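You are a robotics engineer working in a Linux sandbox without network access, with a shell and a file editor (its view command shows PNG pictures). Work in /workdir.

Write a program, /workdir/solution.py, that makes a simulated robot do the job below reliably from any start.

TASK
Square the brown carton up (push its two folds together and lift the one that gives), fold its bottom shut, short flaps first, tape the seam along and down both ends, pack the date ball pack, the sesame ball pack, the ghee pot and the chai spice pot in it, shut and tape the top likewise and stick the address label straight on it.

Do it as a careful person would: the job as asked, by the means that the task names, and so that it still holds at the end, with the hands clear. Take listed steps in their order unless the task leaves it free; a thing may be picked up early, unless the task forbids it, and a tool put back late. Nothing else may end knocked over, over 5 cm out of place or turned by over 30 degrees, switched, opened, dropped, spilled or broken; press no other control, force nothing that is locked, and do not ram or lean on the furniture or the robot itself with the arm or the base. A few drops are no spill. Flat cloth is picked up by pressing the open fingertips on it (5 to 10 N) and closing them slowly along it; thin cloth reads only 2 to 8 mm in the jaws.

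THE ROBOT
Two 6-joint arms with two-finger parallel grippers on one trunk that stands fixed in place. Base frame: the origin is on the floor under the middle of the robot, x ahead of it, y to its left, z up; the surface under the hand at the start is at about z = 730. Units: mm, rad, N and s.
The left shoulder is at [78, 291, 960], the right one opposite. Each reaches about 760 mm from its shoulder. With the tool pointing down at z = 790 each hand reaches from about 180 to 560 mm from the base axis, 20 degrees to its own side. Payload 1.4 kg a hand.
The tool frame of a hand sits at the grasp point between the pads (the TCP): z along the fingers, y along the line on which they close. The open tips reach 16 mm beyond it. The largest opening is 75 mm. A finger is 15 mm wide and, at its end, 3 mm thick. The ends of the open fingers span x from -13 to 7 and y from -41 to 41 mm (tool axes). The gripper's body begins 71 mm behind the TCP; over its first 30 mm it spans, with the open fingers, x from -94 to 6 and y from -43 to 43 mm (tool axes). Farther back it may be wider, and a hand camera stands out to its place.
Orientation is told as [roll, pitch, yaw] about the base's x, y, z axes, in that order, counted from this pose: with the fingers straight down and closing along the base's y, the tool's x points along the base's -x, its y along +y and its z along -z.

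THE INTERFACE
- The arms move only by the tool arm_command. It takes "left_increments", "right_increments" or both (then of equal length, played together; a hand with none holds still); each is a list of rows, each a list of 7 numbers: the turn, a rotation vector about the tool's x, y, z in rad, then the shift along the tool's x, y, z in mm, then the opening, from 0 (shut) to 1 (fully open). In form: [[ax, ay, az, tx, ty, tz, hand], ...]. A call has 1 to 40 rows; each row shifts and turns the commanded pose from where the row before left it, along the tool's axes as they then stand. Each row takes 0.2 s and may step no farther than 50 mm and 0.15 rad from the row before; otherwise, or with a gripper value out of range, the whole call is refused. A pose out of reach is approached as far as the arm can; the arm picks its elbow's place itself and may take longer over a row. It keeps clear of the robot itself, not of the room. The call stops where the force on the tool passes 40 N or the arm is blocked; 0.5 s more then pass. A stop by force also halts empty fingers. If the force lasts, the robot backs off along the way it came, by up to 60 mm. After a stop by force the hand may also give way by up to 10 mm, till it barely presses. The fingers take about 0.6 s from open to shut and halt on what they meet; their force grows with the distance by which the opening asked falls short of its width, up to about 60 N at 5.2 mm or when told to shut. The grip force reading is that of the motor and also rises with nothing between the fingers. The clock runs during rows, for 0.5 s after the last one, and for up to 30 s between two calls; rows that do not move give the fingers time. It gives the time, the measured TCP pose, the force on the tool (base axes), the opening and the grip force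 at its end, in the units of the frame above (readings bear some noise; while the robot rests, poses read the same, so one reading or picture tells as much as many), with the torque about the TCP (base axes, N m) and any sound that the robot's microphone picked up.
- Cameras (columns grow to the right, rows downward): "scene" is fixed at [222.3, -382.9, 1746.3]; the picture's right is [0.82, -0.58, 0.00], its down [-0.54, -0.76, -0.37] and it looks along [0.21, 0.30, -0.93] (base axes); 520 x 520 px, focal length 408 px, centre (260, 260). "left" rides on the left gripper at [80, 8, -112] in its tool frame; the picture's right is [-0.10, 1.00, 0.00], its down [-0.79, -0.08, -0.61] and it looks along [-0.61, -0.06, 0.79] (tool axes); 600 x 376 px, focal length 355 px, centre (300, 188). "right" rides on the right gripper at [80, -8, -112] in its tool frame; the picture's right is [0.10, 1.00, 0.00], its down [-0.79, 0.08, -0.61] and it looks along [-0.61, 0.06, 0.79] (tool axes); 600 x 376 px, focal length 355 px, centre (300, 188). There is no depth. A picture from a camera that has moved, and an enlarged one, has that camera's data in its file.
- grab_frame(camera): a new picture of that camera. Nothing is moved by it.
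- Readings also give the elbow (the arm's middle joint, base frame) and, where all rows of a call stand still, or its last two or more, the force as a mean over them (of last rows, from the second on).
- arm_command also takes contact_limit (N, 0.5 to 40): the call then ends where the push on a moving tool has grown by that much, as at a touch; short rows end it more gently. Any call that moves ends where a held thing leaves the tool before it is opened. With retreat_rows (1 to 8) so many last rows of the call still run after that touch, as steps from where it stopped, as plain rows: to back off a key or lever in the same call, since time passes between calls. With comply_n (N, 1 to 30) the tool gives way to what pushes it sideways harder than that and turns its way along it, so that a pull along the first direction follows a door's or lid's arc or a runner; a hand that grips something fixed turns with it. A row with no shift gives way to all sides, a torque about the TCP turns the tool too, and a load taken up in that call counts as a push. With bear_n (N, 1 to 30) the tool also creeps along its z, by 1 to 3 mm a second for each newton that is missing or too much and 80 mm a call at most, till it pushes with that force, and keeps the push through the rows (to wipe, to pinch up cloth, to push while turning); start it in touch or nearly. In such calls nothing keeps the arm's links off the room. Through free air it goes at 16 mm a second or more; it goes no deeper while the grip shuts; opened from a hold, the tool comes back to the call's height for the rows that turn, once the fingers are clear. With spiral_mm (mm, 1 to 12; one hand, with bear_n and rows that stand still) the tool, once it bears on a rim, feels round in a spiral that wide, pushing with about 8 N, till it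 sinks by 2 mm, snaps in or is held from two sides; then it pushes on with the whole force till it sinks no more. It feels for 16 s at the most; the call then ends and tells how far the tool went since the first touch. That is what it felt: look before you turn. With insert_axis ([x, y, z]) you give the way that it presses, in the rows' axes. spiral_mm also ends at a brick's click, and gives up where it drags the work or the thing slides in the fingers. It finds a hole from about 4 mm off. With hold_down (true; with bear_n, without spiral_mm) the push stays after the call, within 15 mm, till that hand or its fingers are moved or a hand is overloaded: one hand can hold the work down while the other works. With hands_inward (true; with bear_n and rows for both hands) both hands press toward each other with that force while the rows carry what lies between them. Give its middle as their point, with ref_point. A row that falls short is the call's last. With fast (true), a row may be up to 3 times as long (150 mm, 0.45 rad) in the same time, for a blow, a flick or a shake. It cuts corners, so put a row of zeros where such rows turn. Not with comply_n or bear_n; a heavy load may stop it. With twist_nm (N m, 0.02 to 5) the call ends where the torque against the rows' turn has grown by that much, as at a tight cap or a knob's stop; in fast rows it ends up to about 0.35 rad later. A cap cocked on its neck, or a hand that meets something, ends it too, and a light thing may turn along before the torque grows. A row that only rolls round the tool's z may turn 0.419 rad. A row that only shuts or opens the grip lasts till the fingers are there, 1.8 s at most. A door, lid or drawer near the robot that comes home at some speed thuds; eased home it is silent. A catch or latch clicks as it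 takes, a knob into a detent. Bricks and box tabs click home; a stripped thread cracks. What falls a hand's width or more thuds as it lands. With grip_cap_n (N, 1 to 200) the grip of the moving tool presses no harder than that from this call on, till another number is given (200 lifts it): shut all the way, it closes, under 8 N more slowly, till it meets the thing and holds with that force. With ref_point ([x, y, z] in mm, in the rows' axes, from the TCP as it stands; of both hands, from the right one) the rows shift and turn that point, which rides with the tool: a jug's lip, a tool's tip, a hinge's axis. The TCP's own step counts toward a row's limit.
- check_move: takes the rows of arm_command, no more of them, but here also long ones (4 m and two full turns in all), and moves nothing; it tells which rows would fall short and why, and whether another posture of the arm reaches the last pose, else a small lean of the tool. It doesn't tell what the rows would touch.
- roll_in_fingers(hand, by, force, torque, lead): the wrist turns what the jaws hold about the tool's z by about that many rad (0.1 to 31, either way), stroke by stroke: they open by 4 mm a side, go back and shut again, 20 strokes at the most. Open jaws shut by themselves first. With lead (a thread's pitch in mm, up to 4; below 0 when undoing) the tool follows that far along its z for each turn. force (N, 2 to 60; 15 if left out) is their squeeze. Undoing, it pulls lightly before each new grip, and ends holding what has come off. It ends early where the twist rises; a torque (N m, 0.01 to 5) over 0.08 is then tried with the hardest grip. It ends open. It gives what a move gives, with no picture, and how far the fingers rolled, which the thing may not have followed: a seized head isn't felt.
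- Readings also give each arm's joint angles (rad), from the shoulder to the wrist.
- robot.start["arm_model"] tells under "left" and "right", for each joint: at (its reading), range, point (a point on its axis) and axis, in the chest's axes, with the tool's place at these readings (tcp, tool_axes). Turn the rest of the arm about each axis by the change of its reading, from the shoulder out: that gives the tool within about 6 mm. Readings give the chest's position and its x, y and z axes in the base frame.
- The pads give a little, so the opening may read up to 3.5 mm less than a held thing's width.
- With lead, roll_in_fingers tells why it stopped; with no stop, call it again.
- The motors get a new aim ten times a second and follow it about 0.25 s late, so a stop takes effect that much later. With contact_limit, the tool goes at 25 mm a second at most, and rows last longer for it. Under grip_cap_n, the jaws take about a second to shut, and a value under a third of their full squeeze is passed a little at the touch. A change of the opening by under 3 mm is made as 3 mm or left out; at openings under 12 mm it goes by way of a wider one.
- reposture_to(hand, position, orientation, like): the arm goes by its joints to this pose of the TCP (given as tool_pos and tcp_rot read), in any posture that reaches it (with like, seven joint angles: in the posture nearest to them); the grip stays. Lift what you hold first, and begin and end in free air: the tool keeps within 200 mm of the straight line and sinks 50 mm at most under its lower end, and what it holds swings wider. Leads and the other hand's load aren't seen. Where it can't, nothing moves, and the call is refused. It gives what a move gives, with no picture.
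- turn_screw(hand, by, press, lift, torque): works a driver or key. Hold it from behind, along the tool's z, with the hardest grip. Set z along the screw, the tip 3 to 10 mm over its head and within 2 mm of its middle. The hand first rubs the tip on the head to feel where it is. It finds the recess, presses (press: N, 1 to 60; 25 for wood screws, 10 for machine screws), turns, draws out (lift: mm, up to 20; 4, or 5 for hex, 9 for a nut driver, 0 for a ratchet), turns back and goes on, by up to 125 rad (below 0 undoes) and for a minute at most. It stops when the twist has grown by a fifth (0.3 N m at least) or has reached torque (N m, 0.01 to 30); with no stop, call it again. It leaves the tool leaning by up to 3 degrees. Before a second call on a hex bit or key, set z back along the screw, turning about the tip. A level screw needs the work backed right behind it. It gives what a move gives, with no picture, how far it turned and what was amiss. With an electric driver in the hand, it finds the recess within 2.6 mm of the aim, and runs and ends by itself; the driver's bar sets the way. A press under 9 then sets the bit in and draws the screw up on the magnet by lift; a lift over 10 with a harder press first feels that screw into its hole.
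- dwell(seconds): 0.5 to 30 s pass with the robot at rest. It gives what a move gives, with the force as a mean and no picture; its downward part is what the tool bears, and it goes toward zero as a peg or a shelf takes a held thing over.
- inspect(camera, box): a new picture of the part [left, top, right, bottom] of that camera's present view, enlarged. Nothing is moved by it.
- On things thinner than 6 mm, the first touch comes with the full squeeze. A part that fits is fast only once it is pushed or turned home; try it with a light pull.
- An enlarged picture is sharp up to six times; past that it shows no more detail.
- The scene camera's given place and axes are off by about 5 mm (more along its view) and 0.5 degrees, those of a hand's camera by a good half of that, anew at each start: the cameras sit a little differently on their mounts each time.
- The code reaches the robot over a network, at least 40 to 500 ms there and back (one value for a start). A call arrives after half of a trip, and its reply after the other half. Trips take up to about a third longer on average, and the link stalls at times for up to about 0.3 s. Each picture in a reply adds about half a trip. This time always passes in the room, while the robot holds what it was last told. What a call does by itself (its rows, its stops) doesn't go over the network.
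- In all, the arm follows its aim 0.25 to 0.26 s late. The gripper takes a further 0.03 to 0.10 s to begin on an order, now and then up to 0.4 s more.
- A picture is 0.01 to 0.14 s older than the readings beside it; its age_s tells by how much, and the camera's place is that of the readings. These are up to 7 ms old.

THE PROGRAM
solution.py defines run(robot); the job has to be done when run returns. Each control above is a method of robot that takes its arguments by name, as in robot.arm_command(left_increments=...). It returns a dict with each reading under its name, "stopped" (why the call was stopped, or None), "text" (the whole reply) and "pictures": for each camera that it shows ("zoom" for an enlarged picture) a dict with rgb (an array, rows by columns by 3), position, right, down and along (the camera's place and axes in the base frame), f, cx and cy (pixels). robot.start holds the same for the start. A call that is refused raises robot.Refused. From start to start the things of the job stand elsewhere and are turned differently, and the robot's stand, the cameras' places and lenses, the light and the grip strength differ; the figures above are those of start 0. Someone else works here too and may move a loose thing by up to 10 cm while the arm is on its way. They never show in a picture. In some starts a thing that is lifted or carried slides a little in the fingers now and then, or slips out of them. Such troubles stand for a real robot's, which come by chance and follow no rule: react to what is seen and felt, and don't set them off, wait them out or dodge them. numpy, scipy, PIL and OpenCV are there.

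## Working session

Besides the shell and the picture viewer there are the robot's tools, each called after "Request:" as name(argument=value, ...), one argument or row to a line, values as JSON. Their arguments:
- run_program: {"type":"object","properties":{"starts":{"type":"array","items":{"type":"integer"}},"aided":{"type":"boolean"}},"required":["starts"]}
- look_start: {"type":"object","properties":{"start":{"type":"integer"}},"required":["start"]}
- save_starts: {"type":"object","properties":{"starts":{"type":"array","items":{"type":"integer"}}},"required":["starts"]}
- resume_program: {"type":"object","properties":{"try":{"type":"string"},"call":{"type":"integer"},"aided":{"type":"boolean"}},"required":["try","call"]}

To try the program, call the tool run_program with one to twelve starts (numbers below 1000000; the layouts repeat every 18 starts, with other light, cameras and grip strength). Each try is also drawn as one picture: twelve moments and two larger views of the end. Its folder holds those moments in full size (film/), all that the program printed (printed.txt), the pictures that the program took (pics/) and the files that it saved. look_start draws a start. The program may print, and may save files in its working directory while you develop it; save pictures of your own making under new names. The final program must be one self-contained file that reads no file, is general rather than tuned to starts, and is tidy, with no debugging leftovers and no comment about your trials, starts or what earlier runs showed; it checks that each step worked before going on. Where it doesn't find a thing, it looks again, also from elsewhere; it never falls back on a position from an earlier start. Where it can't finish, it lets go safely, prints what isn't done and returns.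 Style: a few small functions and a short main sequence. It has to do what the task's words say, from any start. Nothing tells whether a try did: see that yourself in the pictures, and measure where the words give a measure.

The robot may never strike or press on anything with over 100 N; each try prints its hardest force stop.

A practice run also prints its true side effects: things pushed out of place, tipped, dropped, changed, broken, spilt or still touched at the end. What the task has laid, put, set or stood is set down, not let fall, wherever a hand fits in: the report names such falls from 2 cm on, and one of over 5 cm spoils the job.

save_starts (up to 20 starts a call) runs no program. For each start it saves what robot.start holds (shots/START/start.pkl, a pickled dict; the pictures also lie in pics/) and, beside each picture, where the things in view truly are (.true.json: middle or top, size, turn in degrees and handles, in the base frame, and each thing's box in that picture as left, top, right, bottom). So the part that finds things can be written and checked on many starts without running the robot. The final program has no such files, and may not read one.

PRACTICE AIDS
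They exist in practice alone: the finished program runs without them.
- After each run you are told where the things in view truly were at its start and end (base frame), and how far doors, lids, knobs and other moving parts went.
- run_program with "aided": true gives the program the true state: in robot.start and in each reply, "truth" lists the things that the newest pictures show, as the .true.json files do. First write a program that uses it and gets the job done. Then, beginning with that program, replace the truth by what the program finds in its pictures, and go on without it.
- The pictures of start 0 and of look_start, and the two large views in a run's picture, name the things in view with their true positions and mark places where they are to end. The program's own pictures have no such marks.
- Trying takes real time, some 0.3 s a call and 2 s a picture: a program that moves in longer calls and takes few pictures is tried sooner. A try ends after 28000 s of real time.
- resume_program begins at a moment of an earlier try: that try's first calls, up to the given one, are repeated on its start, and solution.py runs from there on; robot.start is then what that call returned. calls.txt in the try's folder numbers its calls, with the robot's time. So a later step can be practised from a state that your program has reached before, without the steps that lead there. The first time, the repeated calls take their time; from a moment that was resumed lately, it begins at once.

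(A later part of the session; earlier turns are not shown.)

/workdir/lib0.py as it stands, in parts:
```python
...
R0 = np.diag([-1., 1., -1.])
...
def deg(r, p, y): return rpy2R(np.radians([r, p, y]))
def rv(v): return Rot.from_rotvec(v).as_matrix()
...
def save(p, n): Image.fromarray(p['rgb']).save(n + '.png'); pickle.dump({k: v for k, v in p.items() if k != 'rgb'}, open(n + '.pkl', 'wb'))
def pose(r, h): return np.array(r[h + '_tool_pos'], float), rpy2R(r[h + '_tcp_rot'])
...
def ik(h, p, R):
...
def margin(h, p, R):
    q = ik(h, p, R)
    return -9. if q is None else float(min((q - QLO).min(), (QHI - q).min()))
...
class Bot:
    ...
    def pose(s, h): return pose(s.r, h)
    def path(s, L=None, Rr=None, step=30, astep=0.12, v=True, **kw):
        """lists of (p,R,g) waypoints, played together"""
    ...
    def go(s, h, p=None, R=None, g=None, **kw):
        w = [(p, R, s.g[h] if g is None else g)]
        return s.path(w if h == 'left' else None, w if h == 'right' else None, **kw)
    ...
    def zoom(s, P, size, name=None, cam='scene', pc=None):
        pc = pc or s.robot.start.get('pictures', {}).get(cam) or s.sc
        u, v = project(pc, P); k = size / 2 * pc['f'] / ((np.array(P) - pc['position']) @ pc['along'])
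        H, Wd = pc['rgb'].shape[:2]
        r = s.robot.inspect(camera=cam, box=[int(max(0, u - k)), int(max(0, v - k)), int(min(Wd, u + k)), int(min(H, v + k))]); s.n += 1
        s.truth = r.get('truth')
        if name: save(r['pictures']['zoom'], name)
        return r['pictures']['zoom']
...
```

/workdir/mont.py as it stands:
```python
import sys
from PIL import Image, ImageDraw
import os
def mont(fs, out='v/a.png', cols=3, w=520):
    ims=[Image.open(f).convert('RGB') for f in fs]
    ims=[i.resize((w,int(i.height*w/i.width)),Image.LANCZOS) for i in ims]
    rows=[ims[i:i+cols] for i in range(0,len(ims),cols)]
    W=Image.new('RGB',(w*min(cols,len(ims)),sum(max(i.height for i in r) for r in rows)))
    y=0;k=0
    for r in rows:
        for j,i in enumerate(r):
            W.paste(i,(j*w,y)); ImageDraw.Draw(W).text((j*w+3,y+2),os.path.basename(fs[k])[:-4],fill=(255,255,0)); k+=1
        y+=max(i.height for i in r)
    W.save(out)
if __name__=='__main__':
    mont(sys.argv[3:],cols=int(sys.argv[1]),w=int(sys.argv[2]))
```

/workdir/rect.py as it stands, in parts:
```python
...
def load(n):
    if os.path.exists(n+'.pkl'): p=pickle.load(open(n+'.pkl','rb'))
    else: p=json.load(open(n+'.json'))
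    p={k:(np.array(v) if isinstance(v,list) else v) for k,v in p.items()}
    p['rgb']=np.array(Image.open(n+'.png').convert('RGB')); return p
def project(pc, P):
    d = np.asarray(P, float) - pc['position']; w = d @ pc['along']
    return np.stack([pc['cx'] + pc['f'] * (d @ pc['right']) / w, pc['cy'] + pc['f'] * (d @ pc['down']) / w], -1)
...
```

Request:
run_program(
  starts=[10],
)

```text
start 10: the program ran to its end; ended at 21 s after 16 calls; force stops 0; side effects: post gun is still touched; picture: runs/005_start10/film.png
truly, at the start (base frame, mm): date ball pack middle [609.0, 225.0, 761.0], turned -105.0 degrees; brown carton inside top [385.0, -95.0, 808.0], turned -90.0 degrees; sesame ball pack middle [527.0, 247.0, 761.0], turned -105.0 degrees; ghee pot middle [447.0, 316.0, 763.0], turned -105.0 degrees; chai spice pot middle [424.0, 229.0, 761.0], turned -105.0 degrees; address label middle [644.0, 30.0, 805.0], turned -90.0 degrees; red tape gun middle [440.0, -505.0, 759.0], turned 0.0 degrees; brown carton right bottom flap middle [345.0, -280.0, 734.0], turned to -0.0 degrees (shut 90.0, open 0.0); brown carton right wall middle [430.0, -280.0, 734.0], turned to 2.0 degrees (shut 90.0, open 0.0); brown carton back bottom flap middle [341.0, -245.0, 741.0], turned to 0.0 degrees (shut 90.0, open 0.0); brown carton back wall middle [430.0, -245.0, 741.0], turned to 178.0 degrees (shut 90.0, open 0.0); brown carton back top flap middle [519.0, -245.0, 741.0], turned to 0.0 degrees (shut 90.0, open 0.0); brown carton front bottom flap middle [341.0, -95.0, 732.0], turned to 0.0 degrees (shut 90.0, open 0.0); order board middle [513.0, 251.0, 736.0], turned -105.0 degrees
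truly, at the end (base frame, mm): date ball pack middle [609.0, 225.0, 761.0], turned -105.0 degrees; brown carton inside top [385.0, -95.0, 808.0], turned -90.0 degrees; sesame ball pack middle [527.0, 247.0, 761.0], turned -105.0 degrees; ghee pot middle [447.0, 316.0, 763.0], turned -105.0 degrees; chai spice pot middle [424.0, 229.0, 761.0], turned -105.0 degrees; address label middle [644.0, 30.0, 805.0], turned -90.0 degrees; red tape gun middle [447.0, -99.0, 942.0], turned 1.0 degrees; brown carton left wall middle [430.0, -60.0, 738.0], turned to 2.0 degrees (shut 90.0, open 0.0); brown carton left bottom flap middle [345.0, -60.0, 738.0], turned to 0.0 degrees (shut 90.0, open 0.0); brown carton front bottom flap middle [341.0, -95.0, 732.0], turned to 0.0 degrees (shut 90.0, open 0.0); brown carton left top flap middle [515.0, -60.0, 738.0], turned to 0.0 degrees (shut 90.0, open 0.0); brown carton front top flap middle [519.0, -95.0, 732.0], turned to 0.0 degrees (shut 90.0, open 0.0); brown carton back wall middle [430.0, -245.0, 741.0], turned to 178.0 degrees (shut 90.0, open 0.0); brown carton back bottom flap middle [341.0, -245.0, 741.0], turned to 0.0 degrees (shut 90.0, open 0.0); order board middle [513.0, 251.0, 736.0], turned -105.0 degrees; brown carton back top flap middle [519.0, -245.0, 741.0], turned to 0.0 degrees (shut 90.0, open 0.0)
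truly, parts that move: brown carton right bottom flap turns from 90 (shut) to 0 (open) degrees: -0 at the start, -0 to -0 on the way, -0 at the end; brown carton right wall turns from 90 (shut) to 0 (open) degrees: 2 at the start, 2 to 2 on the way, 2 at the end; brown carton back bottom flap turns from 90 (shut) to 0 (open) degrees: 0 at the start, 0 to 0 on the way, 0 at the end; brown carton back wall turns from 90 (shut) to 0 (open) degrees: 178 at the start, 178 to 178 on the way, 178 at the end; brown carton back top flap turns from 90 (shut) to 0 (open) degrees: 0 at the start, 0 to 0 on the way, 0 at the end; brown carton front bottom flap turns from 90 (shut) to 0 (open) degrees: 0 at the start, 0 to 0 on the way, 0 at the end; brown carton front top flap turns from 90 (shut) to 0 (open) degrees: 0 at the start, 0 to 0 on the way, 0 at the end; brown carton right top flap turns from 90 (shut) to 0 (open) degrees: -0 at the start, -0 to -0 on the way, -0 at the end
1 r [ 391.  -515.8  853. ] e [-1.   1.2  3. ] [-0.2  0.2 -0.2] F [-7.9, 5.9, -0.4] o 60.1 
2 r [ 391.9 -519.4  771.9] e [-0.1 -2.4  1.9] [-0.5 -0.1 -0.2] F [1.8, -1.0, 2.5] o 60.1 
4 r [ 390.5 -517.9  768.1] e [-1.5 -0.9 17.1] [-0.3  0.2 -0.1] F [-0.9, -0.3, 5.9] o 60.1 
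5 r [ 392.9 -519.7  762.5] e [ 0.9 -2.7 11.5] [-0.4 -0.2  0.1] F [0.2, -0.3, 7.2] o 21.8 
6 r [ 393.3 -518.8  762.6] e [ 1.3 -1.8 11.6] [-0.4 -0.2  0.2] F [-1.8, 1.4, 5.6] o 22.1 
52.1
7 r [ 387.6 -514.8  883.3] e [ -4.4   2.2 -16.7] [1.1 2.6 0.1] F [-0.4, 0.8, -5.4] o 21.8 
[-0.08, 0.25, -0.01]
8 r [ 321.2 -205.1  892.9] e [-8.8 -5.1 -7.1] [-1.3  1.9  0.4] F [-1.1, -1.6, -3.0] o 21.8 
10 r [ 396.  -155.7  940.4] e [-4.  -5.7 -9.6] [-1.2  1.6  0.1] F [-8.4, -5.1, -7.7] o 21.8 
11 r [ 395.7 -103.2  927.3] e [ -4.3  -3.2 -22.7] [-4.5  4.2 -1. ] F [9.7, -2.0, -5.8] o 21.8 
[-0.13, 0.39, 0.03] [0.117, 0.51, 0.0, 1.82, 0.59, 0.44, 0.323]
13 l [480.3 169.9 960.6] e [ 0.3 -0.1  0.6] [0.3 0.  0.5] F [-10.4, -2.3, -2.1] o 74.9
```

```bash
cd /workdir; python3 mont.py 3 520 runs/005_start10/g?.png
```

```text
(no output)
```

View /workdir/v/a.png

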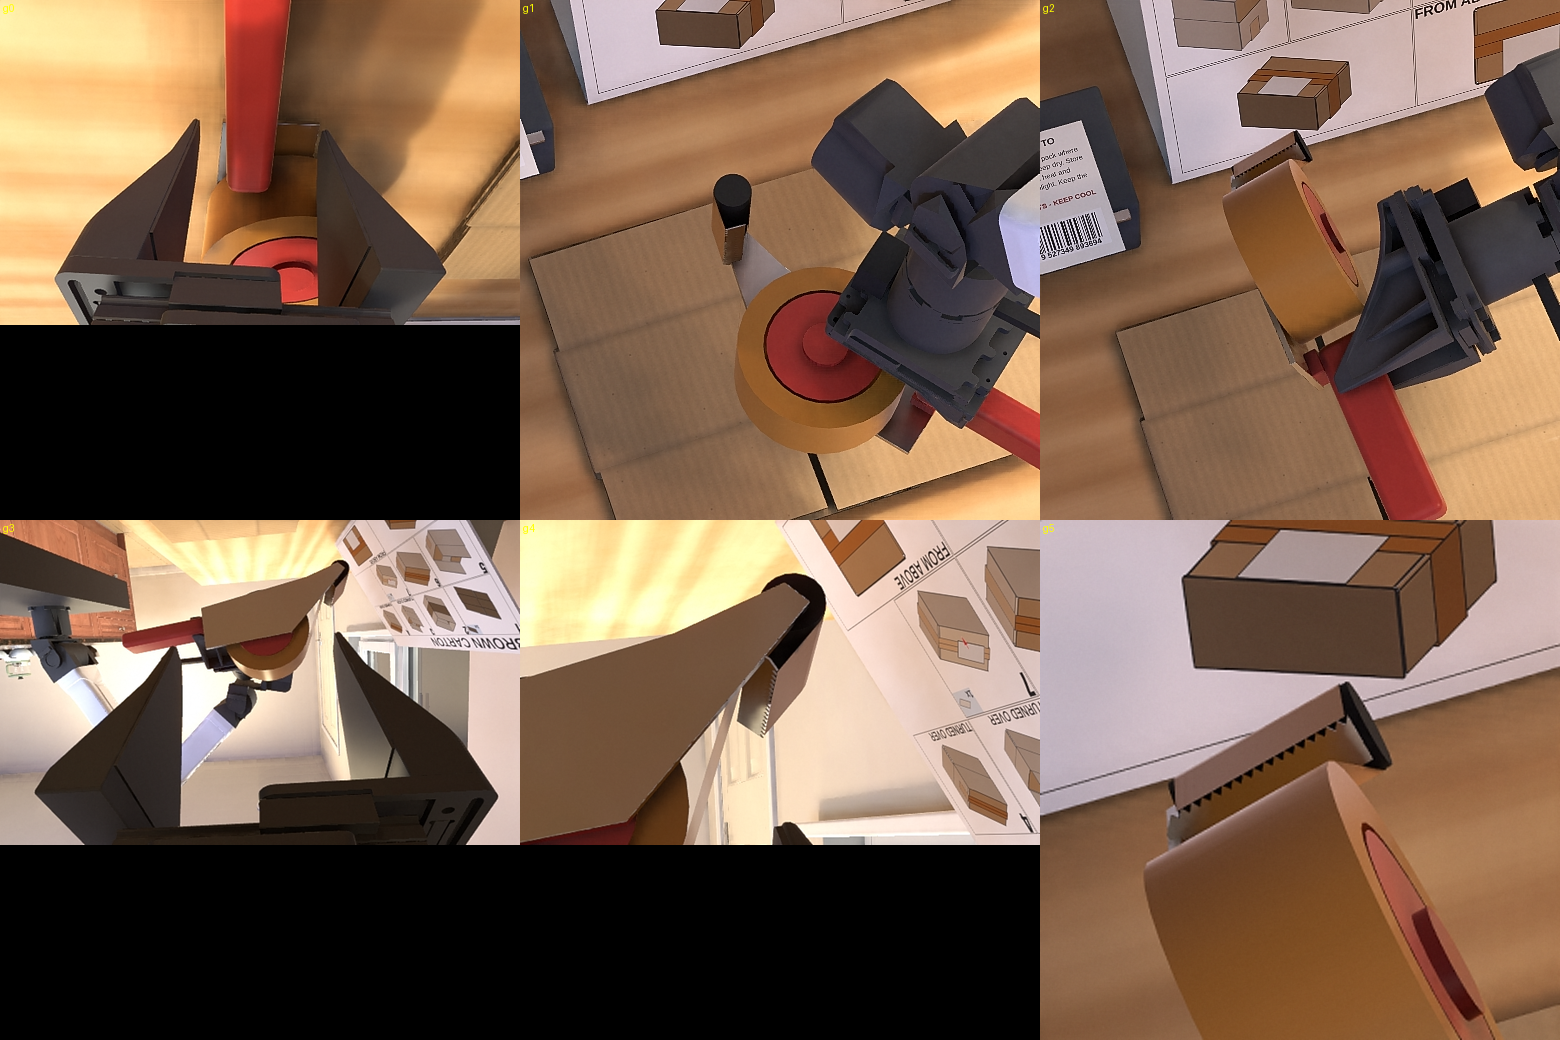

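```bash
cd /workdir; cat >> lib0.py <<'E'
def Rx(a): return rv([np.radians(a), 0, 0])
def Ry(a): return rv([0, np.radians(a), 0])
def Rz(a): return rv([0, 0, np.radians(a)])
TR = {}
def tr(b, tag=''):
    o = []
    for t in b.truth or []:
        n = t['name']; TR[n] = t
        if n == 'brown carton': o.insert(0, f"C{[int(x) for x in t['centre']]} y{t['yaw']:.0f} t{t['tilt']}")
        elif 'now' in t: w = n.split()[2:]; o.append(w[0][0] + w[1][0].upper() + f"{t['now']:.0f}")
    print('  T', tag, ' '.join(sorted(o)))
def tip(p, R): return np.array(p, float) - 16 * R[:, 2]
E
cat > exp.py <<'E'
def run(robot):
    b = Bot(robot)
    A = np.array([409, -3, 730.]); u = Rz(-1) @ [0, -1, 0]; ez = np.array([0, 0, 1.]); B = A + 220 * u; C = A + 370 * u
    RL = Rx(-40) @ Ry(-10) @ R0; RR = Rx(35) @ R0
    b.path([(tip(A - 25 * u + 80 * ez, RL), RL, 0)], [(tip(C + 25 * u + 80 * ez, RR), RR, 0)])
    b.path([(tip(A - 25 * u - 8 * ez, RL), RL, 0)], [(tip(C + 25 * u - 8 * ez, RR), RR, 0)], step=10)
    b.zoom(A + 185 * u, 520, 'g0'); tr(b)
    b.path([(tip(A + 10 * u - 8 * ez, RL), RL, 0)], [(tip(C - 15 * u - 5 * ez, RR), RR, 0)], step=5)
    b.zoom(A + 185 * u, 520, 'g1'); tr(b)
    k = 2; last = 0
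    for th in (15, 40, 70, 100):
        W = [(tip(B + 130 * (np.cos(np.radians(t)) * u + np.sin(np.radians(t)) * ez), RR), RR, 0) for t in range(last + 5, th + 1, 5)]; last = th
        b.path(None, W, step=6)
        b.zoom(A + 185 * u, 520, f'g{k}'); tr(b, th); k += 1
    b.go('right', b.cmd['right'][0] + 100 * u, step=5)
    b.zoom(A + 185 * u, 520, f'g{k}'); tr(b, 'rel')
E
cat lib0.py exp.py > solution.py
```

```text
(no output)
```

Request:
run_program(
  starts=[0],
  aided=true,
)

```text
start 0: the program ran to its end; ended at 27 s after 15 calls; force stops 1, the hardest at 40 N; side effects: post carton right is still touched; post carton left is still touched; picture: runs/006_start0/film.png
truly, at the start (base frame, mm): brown carton middle [407.0, -113.0, 732.0], turned -91.0 degrees; date ball pack middle [558.0, 227.0, 761.0], turned -75.0 degrees; brown carton inside top [362.0, -112.0, 808.0], turned -91.0 degrees; sesame ball pack middle [476.0, 205.0, 761.0], turned -75.0 degrees; ghee pot middle [373.0, 224.0, 763.0], turned -75.0 degrees; chai spice pot middle [396.0, 137.0, 761.0], turned -75.0 degrees; address label middle [694.0, -15.0, 805.0], turned -72.0 degrees; brown carton left bottom flap middle [323.0, -77.0, 738.0], turned to 0.0 degrees (shut 90.0, open 0.0); brown carton front bottom flap middle [318.0, -112.0, 732.0], turned to 0.0 degrees (shut 90.0, open 0.0); brown carton left wall middle [408.0, -78.0, 738.0], turned to 2.0 degrees (shut 90.0, open 0.0); brown carton back bottom flap middle [316.0, -262.0, 741.0], turned to 0.0 degrees (shut 90.0, open 0.0); brown carton back wall middle [405.0, -263.0, 741.0], turned to 178.0 degrees (shut 90.0, open 0.0); brown carton left top flap middle [493.0, -79.0, 738.0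], turned to 0.0 degrees (shut 90.0, open 0.0); brown carton front top flap middle [496.0, -115.0, 732.0], turned to 0.0 degrees (shut 90.0, open 0.0); order board middle [461.0, 201.0, 736.0], turned -75.0 degrees; brown carton back top flap middle [493.0, -265.0, 741.0], turned to 0.0 degrees (shut 90.0, open 0.0)
truly, at the end (base frame, mm): brown carton middle [406.0, -108.0, 745.0], turned -91.0 degrees; date ball pack middle [558.0, 227.0, 761.0], turned -75.0 degrees; brown carton inside top [361.0, -98.0, 821.0], turned -91.0 degrees; sesame ball pack middle [476.0, 205.0, 761.0], turned -75.0 degrees; ghee pot middle [373.0, 224.0, 763.0], turned -75.0 degrees; chai spice pot middle [396.0, 139.0, 761.0], turned -75.0 degrees; address label middle [694.0, -15.0, 805.0], turned -72.0 degrees; brown carton right wall middle [403.0, -263.0, 820.0], turned to 46.6 degrees (shut 90.0, open 0.0); brown carton left wall middle [407.0, -41.0, 795.0], turned to 46.6 degrees (shut 90.0, open 0.0); brown carton right top flap middle [488.0, -264.0, 820.0], turned to 0.0 degrees (shut 90.0, open 0.0); brown carton right bottom flap middle [318.0, -261.0, 820.0], turned to -0.0 degrees (shut 90.0, open 0.0); brown carton left bottom flap middle [322.0, -40.0, 795.0], turned to 0.0 degrees (shut 90.0, open 0.0); brown carton back wall middle [404.0, -196.0, 870.0], turned to 133.4 degrees (shut 90.0, open 0.0); brown carton left top flap middle [492.0, -43.0, 795.0], turned to 0.0 degrees (shut 90.0, open 0.0); brown carton back top flap middle [493.0, -197.0, 870.0], turned to -0.0 degrees (shut 90.0, open 0.0); brown carton back bottom flap middle [315.0, -195.0, 870.0], turned to 0.0 degrees (shut 90.0, open 0.0)
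truly, parts that move: brown carton left bottom flap turns from 90 (shut) to 0 (open) degrees: 0 at the start, 0 to 0 on the way, 0 at the end; brown carton front bottom flap turns from 90 (shut) to 0 (open) degrees: 0 at the start, 0 to 0.6 on the way, 0.6 at the end; brown carton left wall turns from 90 (shut) to 0 (open) degrees: 2 at the start, 2 to 81 on the way, 46.6 at the end; brown carton back bottom flap turns from 90 (shut) to 0 (open) degrees: 0 at the start, 0 to 0 on the way, 0 at the end; brown carton back wall turns from 90 (shut) to 0 (open) degrees: 178 at the start, 99 to 178 on the way, 133.4 at the end; brown carton left top flap turns from 90 (shut) to 0 (open) degrees: 0 at the start, 0 to 0 on the way, 0 at the end; brown carton front top flap turns from 90 (shut) to 0 (open) degrees: 0 at the start, 0 to 0.9 on the way, 0.9 at the end; brown carton back top flap turns from 90 (shut) to 0 (open) degrees: 0 at the start, 0 to 0 on the way, -0 at the end
1 l [407.6  33.2 824.1] e [0.9 1.1 2. ] [ 0.  -0.4  0.1] F [-0.5, -0.6, 3.1] o 0.0 
1 r [ 401.1 -408.2  825.1] e [-1.  -1.1  2. ] [-0.6 -0.1  0.1] F [-7.5, 6.6, 0.1] o 0.0 
2 l [406.3  31.6 741.6] e [-0.4 -0.5  7.5] [-0.5 -0.1 -0.1] F [-6.0, 2.4, 6.8] o 0.0 
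2 r [ 401.3 -407.1  741.5] e [-0.8  0.   6.4] [-0.5  0.2  0.3] F [-6.1, 3.2, 6.0] o 0.0 
  T  C[407, -113, 732] y-91 t0 bB0 bT0 bW178 fB0 fT0 lB0 lT0 lW2
4 l [408.2  12.6 745.8] e [ 2.2 15.5 11.7] [-0.8  0.3 -0.1] F [0.7, 0.3, -2.9] o 0.0 stopped in row 7 (left hand): the force on the tool passed its limit at 40 N (the readings are from after the stop); the commanded pose is now the measured one
4 r [ 405.4 -396.2  743.2] e [  2.6 -29.1   5.1] [-1.7 -1.  -0.4] F [-2.0, 1.0, 0.6] o 0.0 stopped in row 7 (left hand): the force on the tool passed its limit at 40 N (the readings are from after the stop); the commanded pose is now the measured one
  T  C[407, -121, 732] y-91 t0 bB0 bT0 bW178 fB0 fT0 lB0 lT0 lW2
6 r [ 410.3 -375.6  768.3] e [  7.3 -17.9  -8.5] [-3.1 -2.7  0.2] F [2.0, -4.4, -1.4] o 0.0 
  T 15 C[409, -108, 739] y-90 t4 bB0 bT0 bW178 fB0 fT0 lB0 lT0 lW2 rT0
8 r [ 415.7 -364.5  819.4] e [ 12.3 -32.8  -7.3] [-5.6 -4.3 -0.2] F [2.2, -9.1, 0.2] o 0.0 
  T 40 C[411, -105, 754] y-89 t12 bT0 bW178 fB0 fT0 lB0 lT0 lW2 rT0 rW2
10 r [ 432.4 -344.7  858.6] e [ 28.  -68.1  -6.7] [-13.1  -8.5  -0.6] F [2.0, -17.2, 4.7] o 0.0 
  T 70 C[416, -98, 765] y-86 t18 bB0 bT0 bW178 fB0 fT0 lB0 lT0 lW2 rT0
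12 r [ 409.5 -220.7  872.7] e [  3.9 -11.1   1.6] [-2.  -1.4 -0.1] F [2.5, -2.4, 3.1] o 0.0 
  T 100 C[412, -102, 754] y-90 t10 bW99 fB1 fT1 lB0 lT0 lW81 rB-0 rT0 rW81
14 r [ 402.4 -311.4  868.3] e [-1.4 -1.8 -2.8] [-0.9 -0.   0.3] F [-2.8, 0.5, -0.4] o 0.0 
  T rel C[406, -108, 745] y-91 t7 bB0 bT-0 bW133 lB0 lT0 lW47 rB-0 rT0 rW47
```

```bash
cd /workdir; python3 mont.py 4 390 runs/006_start0/g?.png
```

```text
(no output)
```

View /workdir/v/a.png

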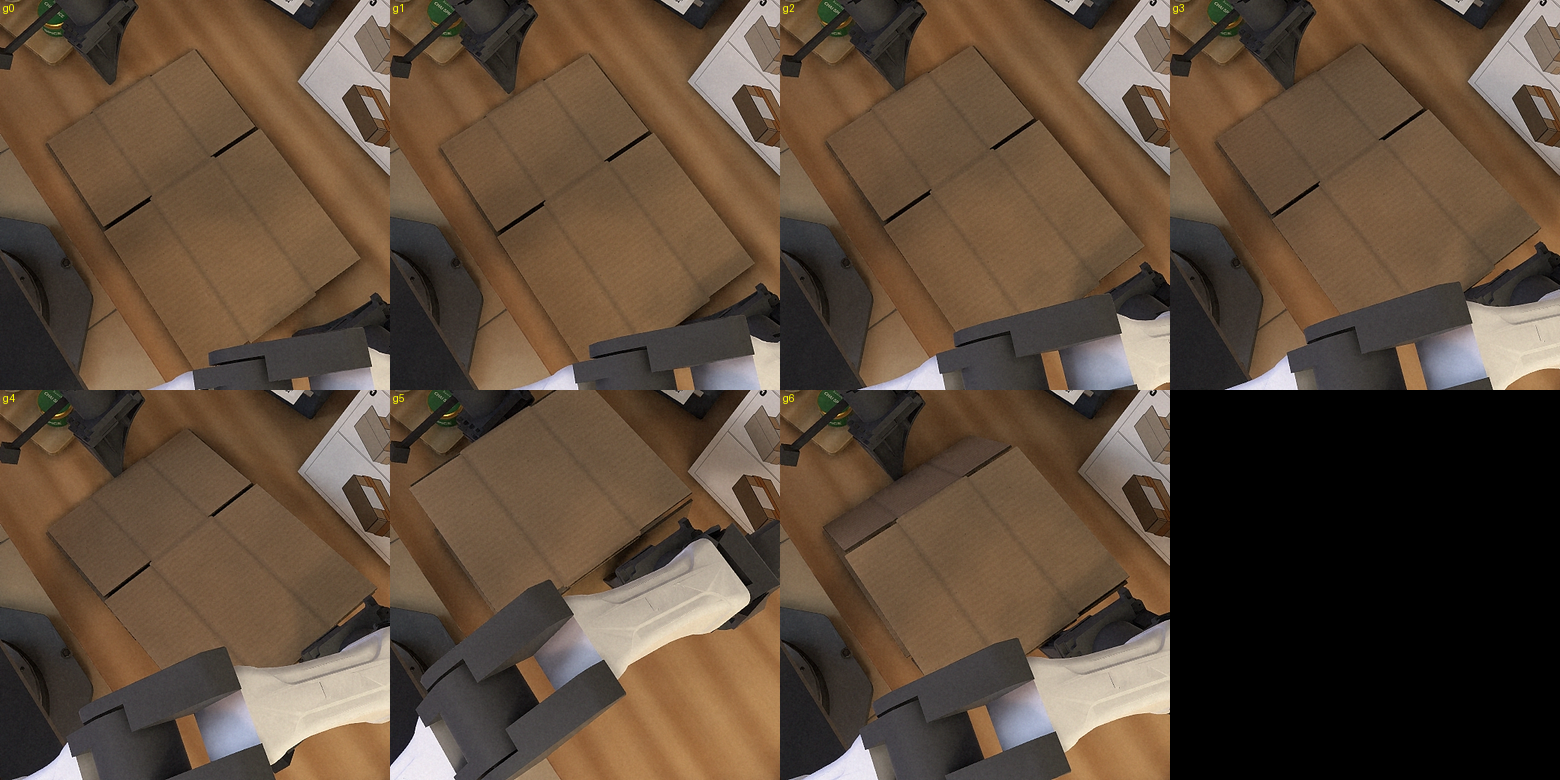

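```bash
cd /workdir; cat > exp.py <<'E'
def run(robot):
    b = Bot(robot)
    b.go('right', [330, -450, 980], deg(0, 0, 0))
    k = 0
    for R, g in [(deg(0,-75,-30), 1), (deg(0,-75,-30), 0), (deg(0,-75,-30) @ Rz(90), 1), (deg(0,-75,-30) @ Rz(-90), 0)]:
        b.go('left', [560, 50, 1100], R, g); b.go('left', g=g)
        p, Q = b.pose('left')
        b.zoom(p - 100 * Q[:, 2], 330, f'g{k}'); pickle.dump((p, Q), open(f'p{k}.pkl', 'wb')); k += 1
E
cat lib0.py exp.py > solution.py
```

```text
(no output)
```

Request:
run_program(
  starts=[8],
)

```text
start 8: the program ran to its end; ended at 22 s after 13 calls; force stops 0; side effects: none; picture: runs/007_start8/film.png
truly, at the start (base frame, mm): brown carton middle [397.0, -88.0, 732.0], turned -104.0 degrees; date ball pack middle [422.0, 142.0, 761.0], turned -153.0 degrees; brown carton inside top [354.0, -77.0, 808.0], turned -104.0 degrees; sesame ball pack middle [383.0, 217.0, 761.0], turned -153.0 degrees; ghee pot middle [380.0, 322.0, 763.0], turned -153.0 degrees; chai spice pot middle [300.0, 281.0, 761.0], turned -153.0 degrees; address label middle [612.0, 22.0, 805.0], turned -66.0 degrees; order board middle [376.0, 231.0, 736.0], turned -153.0 degrees; brown carton front bottom flap middle [311.0, -66.0, 732.0], turned to 0.0 degrees (shut 90.0, open 0.0); brown carton left bottom flap middle [323.0, -33.0, 738.0], turned to 0.0 degrees (shut 90.0, open 0.0); brown carton left wall middle [405.0, -54.0, 738.0], turned to 2.0 degrees (shut 90.0, open 0.0); brown carton back bottom flap middle [273.0, -211.0, 741.0], turned to 0.0 degrees (shut 90.0, open 0.0); brown carton back wall middle [360.0, -233.0, 741.0], turned to 178.0 degrees (shut 90.0, open 0.0); brown carton left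 top flap middle [488.0, -75.0, 738.0], turned to 0.0 degrees (shut 90.0, open 0.0); brown carton front top flap middle [483.0, -110.0, 732.0], turned to 0.0 degrees (shut 90.0, open 0.0); brown carton back top flap middle [446.0, -255.0, 741.0], turned to 0.0 degrees (shut 90.0, open 0.0)
truly, at the end (base frame, mm): brown carton middle [397.0, -88.0, 732.0], turned -104.0 degrees; date ball pack middle [422.0, 142.0, 761.0], turned -153.0 degrees; brown carton inside top [354.0, -77.0, 808.0], turned -104.0 degrees; sesame ball pack middle [383.0, 217.0, 761.0], turned -153.0 degrees; ghee pot middle [380.0, 322.0, 763.0], turned -153.0 degrees; chai spice pot middle [300.0, 281.0, 761.0], turned -153.0 degrees; address label middle [612.0, 22.0, 805.0], turned -66.0 degrees; red tape gun middle [395.0, -492.0, 759.0], turned 0.0 degrees; brown carton right wall middle [351.0, -267.0, 734.0], turned to 2.0 degrees (shut 90.0, open 0.0); brown carton right top flap middle [433.0, -288.0, 734.0], turned to -0.0 degrees (shut 90.0, open 0.0); brown carton back wall middle [360.0, -233.0, 741.0], turned to 178.0 degrees (shut 90.0, open 0.0); label feeder middle [636.0, 32.0, 767.0], turned -66.0 degrees; brown carton back top flap middle [446.0, -255.0, 741.0], turned to 0.0 degrees (shut 90.0, open 0.0); brown carton back bottom flap middle [273.0, -211.0, 741.0], turned to 0.0 degrees (shut 90.0, open 0.0); brown carton left top flap middle [488.0, -75.0, 738.0], turned to 0.0 degrees (shut 90.0, open 0.0); brown carton left wall middle [405.0, -54.0, 738.0], turned to 2.0 degrees (shut 90.0, open 0.0)
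truly, parts that move: brown carton front bottom flap turns from 90 (shut) to 0 (open) degrees: 0 at the start, 0 to 0 on the way, 0 at the end; brown carton left bottom flap turns from 90 (shut) to 0 (open) degrees: 0 at the start, 0 to 0 on the way, 0 at the end; brown carton left wall turns from 90 (shut) to 0 (open) degrees: 2 at the start, 2 to 2 on the way, 2 at the end; brown carton back bottom flap turns from 90 (shut) to 0 (open) degrees: 0 at the start, 0 to 0 on the way, 0 at the end; brown carton back wall turns from 90 (shut) to 0 (open) degrees: 178 at the start, 178 to 178 on the way, 178 at the end; brown carton left top flap turns from 90 (shut) to 0 (open) degrees: 0 at the start, 0 to 0 on the way, 0 at the end; brown carton front top flap turns from 90 (shut) to 0 (open) degrees: 0 at the start, 0 to 0 on the way, 0 at the end; brown carton back top flap turns from 90 (shut) to 0 (open) degrees: 0 at the start, 0 to 0 on the way, 0 at the end
1 r [ 329.  -450.4  979.2] e [-1.  -0.4 -0.8] [-0.7 -0.2  0.1] F [-5.7, 3.1, -3.0] o 74.9 
2 l [ 563.6   54.6 1102.9] e [3.6 4.6 2.9] [ 0.  -0.   0.7] F [2.3, -2.5, 1.5] o 74.9 
3 l [ 562.4   52.1 1102.3] e [2.4 2.1 2.3] [-0.   0.   0.3] F [-1.2, 0.8, -0.6] o 74.9 
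5 l [ 562.3   51.3 1103. ] e [2.3 1.3 3. ] [-0.1 -0.2  0.2] F [-2.0, 0.4, 0.0] o 0.0 
6 l [ 562.3   51.3 1103. ] e [2.3 1.3 3. ] [-0.1 -0.2  0.2] F [-0.7, 0.7, -0.1] o 0.0 
8 l [ 560.9   49.6 1097.3] e [ 0.9 -0.4 -2.7] [0.3 0.6 0.2] F [2.9, -1.4, 0.9] o 74.9 
9 l [ 561.    49.5 1097.1] e [ 1.  -0.5 -2.9] [0.2 0.7 0.2] F [2.6, -0.7, 0.4] o 74.9 
11 l [ 560.2   49.1 1101.7] e [ 0.2 -0.9  1.7] [-0.1 -0.1 -0. ] F [3.2, -1.5, 1.6] o 0.0 
12 l [ 560.3   49.1 1101.4] e [ 0.3 -0.9  1.4] [ 0.  -0.2 -0. ] F [1.6, -0.6, 1.6] o 0.0
```

```bash
cd /workdir; cat >> rect.py <<'E'
def rectp(p,O,U,V,u0,u1,v0,v1,s=2,grid=20):
    us=np.arange(u0,u1,1/s); vs=np.arange(v1,v0,-1/s)
    X,Y=np.meshgrid(us,vs); uv=project(p,O+X[...,None]*U+Y[...,None]*V).astype(np.float32)-0.5
    im=cv2.remap(p['rgb'],uv[...,0],uv[...,1],cv2.INTER_CUBIC)
    im=(255*(im/255.)**0.6).astype(np.uint8)
    o=im.copy()
    for x in range(int(np.ceil(u0/grid))*grid,int(u1),grid):
        u=int((x-u0)*s); cv2.line(o,(u,0),(u,len(vs)),(0,255,255),1); cv2.putText(im,str(x),(u+1,10),0,0.33,(0,0,255))
    for y in range(int(np.ceil(v0/grid))*grid,int(v1),grid):
        v=int((v1-y)*s); cv2.line(o,(0,v),(len(us),v),(0,255,255),1); cv2.putText(im,str(y),(1,v-1),0,0.33,(0,0,255))
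    return cv2.addWeighted(im,0.75,o,0.25,0)
E
python3 - <<'E'
from rect import *
ims=[]
for k in range(4):
    p=load(f'runs/007_start8/g{k}'); t,Q=pickle.load(open(f'runs/007_start8/p{k}.pkl','rb'))
    print(Q.T@(p['position']-t))
    V=Q[:,1] if k<2 else Q[:,0]
    ims.append(rectp(p,t-(0 if k>1 else 40)*Q[:,0],Q[:,2],V,-240,40,-120,120,2.2))
Image.fromarray(np.vstack([np.hstack(ims[:2]),np.hstack(ims[2:])])).save('v/a.png')
E
```

```text
[-547.07135408 -312.92874079 -574.56834818]
[-549.08991427 -311.79903169 -572.2462406 ]
[-311.51614087  544.78729107 -582.06524675]
[ 309.58029927 -550.31858598 -572.12402696]
```

View /workdir/v/a.png

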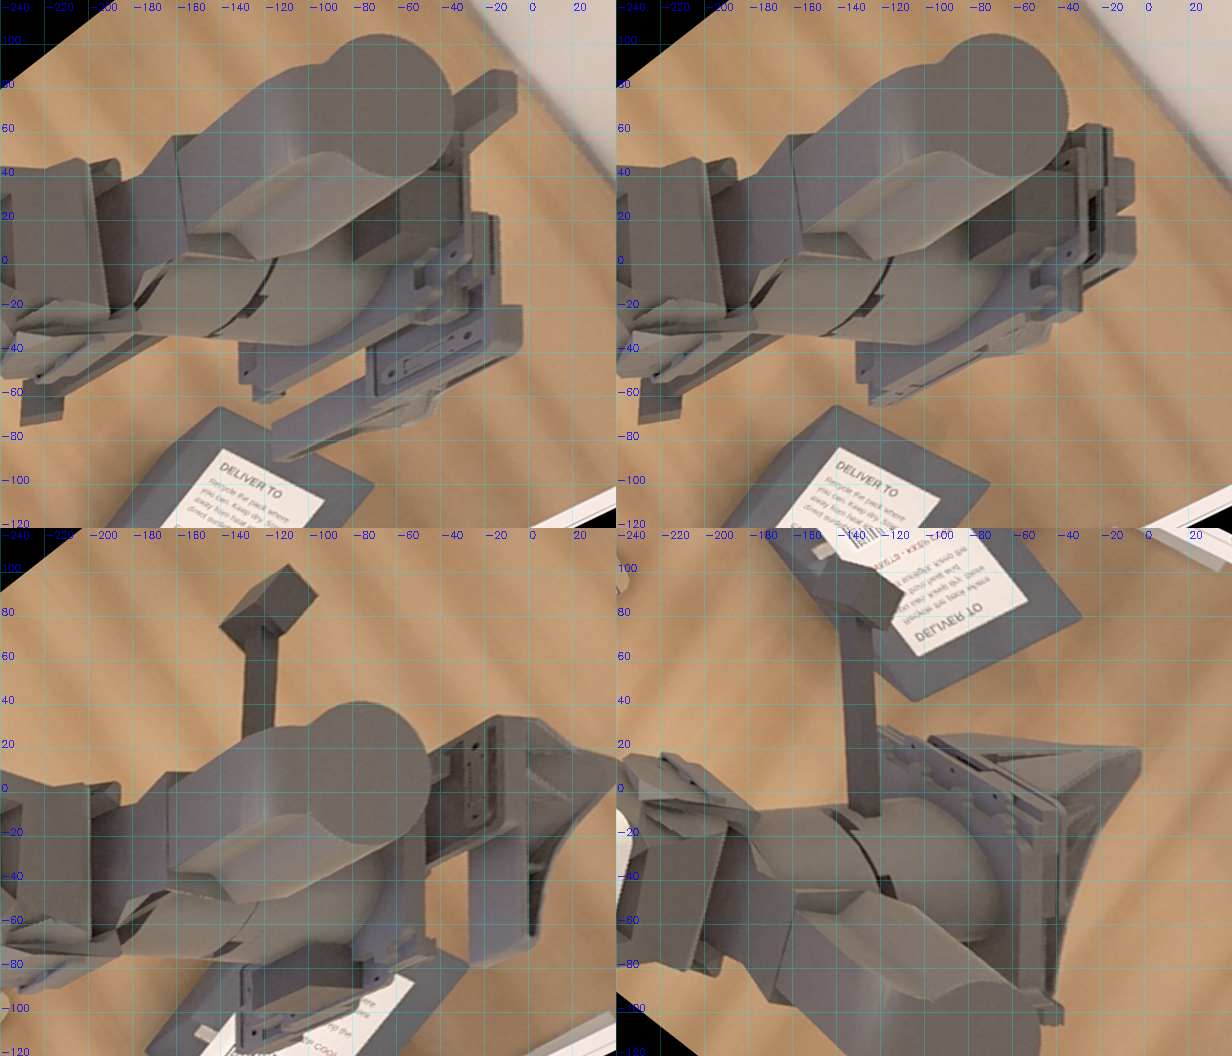

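```bash
cd /workdir; cat > exp.py <<'E'
def run(robot):
    b = Bot(robot)
    c = robot.start['pictures']['scene']['position']; P = np.array([560, -420, 950.])
    v = c - P; v /= np.linalg.norm(v)
    z = np.array([.75, -.3, -.5]); z -= v * (z @ v); z /= np.linalg.norm(z)
    Ra = np.c_[np.cross(-v, z), -v, z]
    k = 0
    for R, g in [(Ra, 0), (Ra @ Rz(90), 1), (Ra @ Rz(-90), 1), (Ra @ Rz(-90), 0)]:
        if margin('right', P, R) < 0: print('no', ik('right', P, R)); continue
        b.go('right', P, R, g); b.go('right', g=g)
        p, Q = b.pose('right')
        b.zoom(p - 100 * Q[:, 2], 330, f'g{k}'); pickle.dump((p, Q), open(f'p{k}.pkl', 'wb')); k += 1
E
cat lib0.py exp.py > solution.py
```

```text
(no output)
```

Request:
run_program(
  starts=[7],
)

```text
start 7: the program ran to its end; ended at 12 s after 6 calls; force stops 0; side effects: none; picture: runs/008_start7/film.png
truly, at the start (base frame, mm): brown carton middle [392.0, -111.0, 732.0], turned -111.0 degrees; date ball pack middle [320.0, 127.0, 761.0], turned 161.0 degrees; brown carton inside top [350.0, -95.0, 808.0], turned -111.0 degrees; sesame ball pack middle [347.0, 208.0, 761.0], turned 161.0 degrees; ghee pot middle [421.0, 283.0, 763.0], turned 161.0 degrees; chai spice pot middle [335.0, 312.0, 761.0], turned 161.0 degrees; address label middle [632.0, 49.0, 805.0], turned -104.0 degrees; brown carton left bottom flap middle [325.0, -48.0, 738.0], turned to 0.0 degrees (shut 90.0, open 0.0); brown carton front bottom flap middle [309.0, -80.0, 732.0], turned to 0.0 degrees (shut 90.0, open 0.0); brown carton left wall middle [404.0, -78.0, 738.0], turned to 2.0 degrees (shut 90.0, open 0.0); brown carton back bottom flap middle [255.0, -220.0, 741.0], turned to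 0.0 degrees (shut 90.0, open 0.0); brown carton back wall middle [339.0, -251.0, 741.0], turned to 178.0 degrees (shut 90.0, open 0.0); brown carton right bottom flap middle [247.0, -254.0, 734.0], turned to -0.0 degrees (shut 90.0, open 0.0); brown carton left top flap middle [484.0, -108.0, 738.0], turned to 0.0 degrees (shut 90.0, open 0.0); brown carton front top flap middle [475.0, -143.0, 732.0], turned to 0.0 degrees (shut 90.0, open 0.0); brown carton right wall middle [326.0, -284.0, 734.0], turned to 2.0 degrees (shut 90.0, open 0.0)
truly, at the end (base frame, mm): brown carton middle [392.0, -111.0, 732.0], turned -111.0 degrees; date ball pack middle [320.0, 127.0, 761.0], turned 161.0 degrees; brown carton inside top [350.0, -95.0, 808.0], turned -111.0 degrees; sesame ball pack middle [347.0, 208.0, 761.0], turned 161.0 degrees; ghee pot middle [421.0, 283.0, 763.0], turned 161.0 degrees; chai spice pot middle [335.0, 312.0, 761.0], turned 161.0 degrees; address label middle [632.0, 49.0, 805.0], turned -104.0 degrees; red tape gun middle [428.0, -500.0, 759.0], turned -12.0 degrees; carton leaflet middle [704.0, -282.0, 863.0], turned -90.0 degrees; brown carton right top flap middle [405.0, -314.0, 734.0], turned to -0.0 degrees (shut 90.0, open 0.0); brown carton back top flap middle [422.0, -283.0, 741.0], turned to 0.0 degrees (shut 90.0, open 0.0); order board middle [352.0, 222.0, 736.0], turned 161.0 degrees; brown carton right wall middle [326.0, -284.0, 734.0], turned to 2.0 degrees (shut 90.0, open 0.0); brown carton back wall middle [339.0, -251.0, 741.0], turned to 178.0 degrees (shut 90.0, open 0.0); brown carton left bottom flap middle [325.0, -48.0, 738.0], turned to 0.0 degrees (shut 90.0, open 0.0); brown carton front top flap middle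 [475.0, -143.0, 732.0], turned to 0.0 degrees (shut 90.0, open 0.0)
truly, parts that move: brown carton left bottom flap turns from 90 (shut) to 0 (open) degrees: 0 at the start, 0 to 0 on the way, 0 at the end; brown carton front bottom flap turns from 90 (shut) to 0 (open) degrees: 0 at the start, 0 to 0 on the way, 0 at the end; brown carton left wall turns from 90 (shut) to 0 (open) degrees: 2 at the start, 2 to 2 on the way, 2 at the end; brown carton back bottom flap turns from 90 (shut) to 0 (open) degrees: 0 at the start, 0 to 0 on the way, 0 at the end; brown carton back wall turns from 90 (shut) to 0 (open) degrees: 178 at the start, 178 to 178 on the way, 178 at the end; brown carton right bottom flap turns from 90 (shut) to 0 (open) degrees: -0 at the start, -0 to -0 on the way, -0 at the end; brown carton left top flap turns from 90 (shut) to 0 (open) degrees: 0 at the start, 0 to 0 on the way, 0 at the end; brown carton front top flap turns from 90 (shut) to 0 (open) degrees: 0 at the start, 0 to 0 on the way, 0 at the end
1 r [ 557.7 -421.6  953.2] e [-2.3 -1.6  3.2] [ 0.  -0.1 -0.2] F [-5.1, 0.7, 0.6] o 0.0 
2 r [ 557.7 -421.5  952.8] e [-2.3 -1.5  2.8] [-0.1 -0.2 -0.2] F [-0.5, 0.2, 0.8] o 0.0 
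4 r [ 560.1 -419.6  948.7] e [ 0.1  0.4 -1.3] [-0.1  0.3  0. ] F [1.8, 0.4, 1.5] o 74.9 
5 r [ 560.1 -419.7  948.8] e [ 0.1  0.3 -1.2] [-0.2  0.4 -0.1] F [1.5, 0.6, -0.5] o 74.9 
no [ 0.1  0.6  2.1 -0.8  2.4 -2.1]
no [ 0.1  0.6  2.1 -0.8  2.4 -2.1]
```

```bash
cd /workdir; python3 - <<'E'
from rect import *
ims=[]
for k in range(2):
    p=load(f'runs/008_start7/g{k}'); t,Q=pickle.load(open(f'runs/008_start7/p{k}.pkl','rb'))
    print(Q.T@(p['position']-t))
    V=Q[:,1] if k==1 else Q[:,0]
    ims.append(rectp(p,t,Q[:,2],V,-260,40,-160,120,2.4))
Image.fromarray(np.hstack(ims)).save('v/a.png')
E
```

```text
[   -2.28873587 -1039.8005852      5.72055067]
[-1.04463510e+03 -6.12621690e+00  7.25970497e-01]
```

View /workdir/v/a.png

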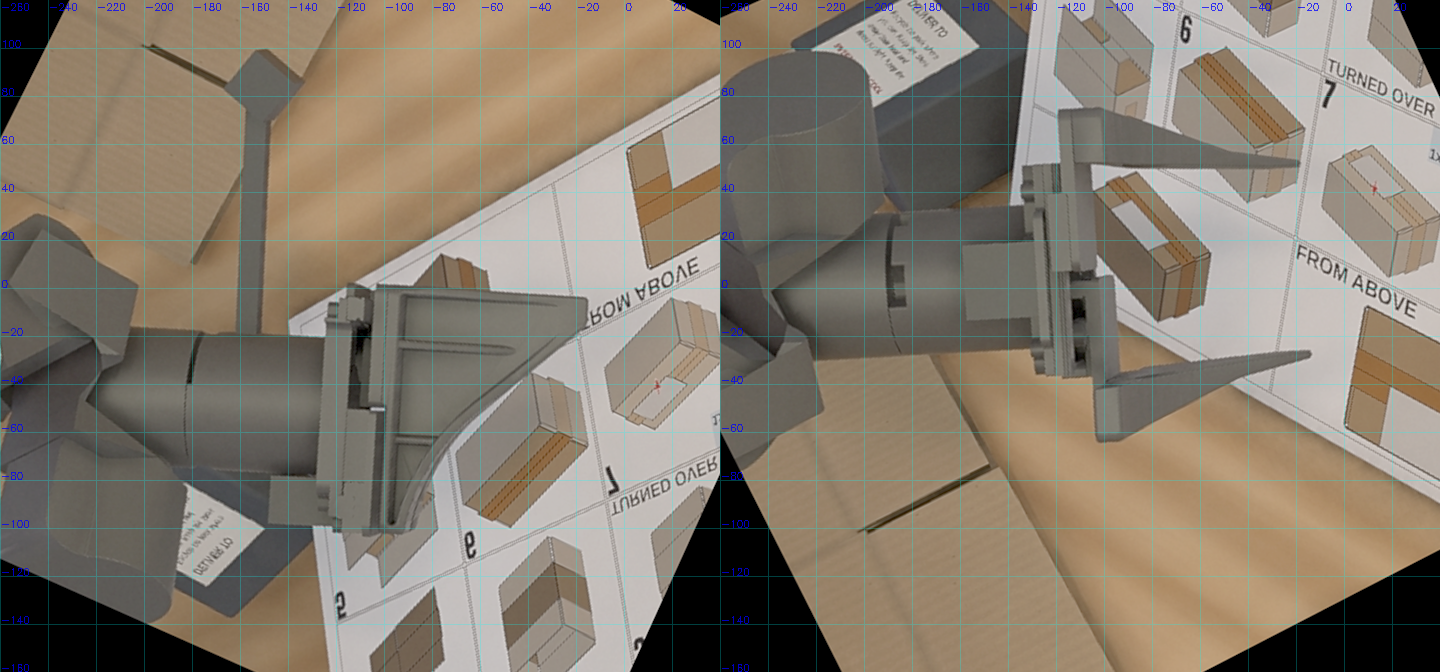

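```bash
cd /workdir; cat > exp.py <<'E'
def run(robot):
    b = Bot(robot); b.sc = pickle.load(open('/workdir/shots/0/start.pkl','rb'))['pictures']['scene']
    A = np.array([412, 5, 730.]); u = Rz(-1) @ [0, -1, 0]; ez = np.array([0, 0, 1.]); B = A + 220 * u; C = A + 370 * u
    RL = Rx(-40) @ Ry(-10) @ R0; RR = Rx(35) @ R0
    def look(tag, n=None): b.zoom(A + 120 * u + 60 * ez, 520, n); tr(b, tag)
    b.go('right', b.cmd['right'][0] + 100 * u - 30 * ez, step=5)
    look('rel', 'g0')
    robot.dwell(seconds=10); look('10s')
    RL = Rx(-70) @ Ry(-15) @ R0
    b.go('left', tip(A - 0 * u + 20 * ez, RL) + 20 * ez, RL)
    b.go('left', tip(A - 0 * u + 20 * ez, RL), RL)
    look('left', 'g1')
E
cat lib0.py exp.py > solution.py; ls runs/006_start0/; cat runs/006_start0/calls.txt
```

```text
calls.txt
film
film.png
g0.pkl
g0.png
g1.pkl
g1.png
g2.pkl
g2.png
g3.pkl
g3.png
g4.pkl
g4.png
g5.pkl
g5.png
g6.pkl
g6.png
pics
printed.txt
solution.py
1 3.0 s arm_command
2 5.5 s arm_command
3 5.7 s inspect
4 7.9 s arm_command
5 8.1 s inspect
6 11.2 s arm_command
7 11.3 s inspect
8 14.2 s arm_command
9 14.4 s inspect
10 17.7 s arm_command
11 17.8 s inspect
12 21.1 s arm_command
13 21.3 s inspect
14 26.4 s arm_command
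15 26.6 s inspect
```

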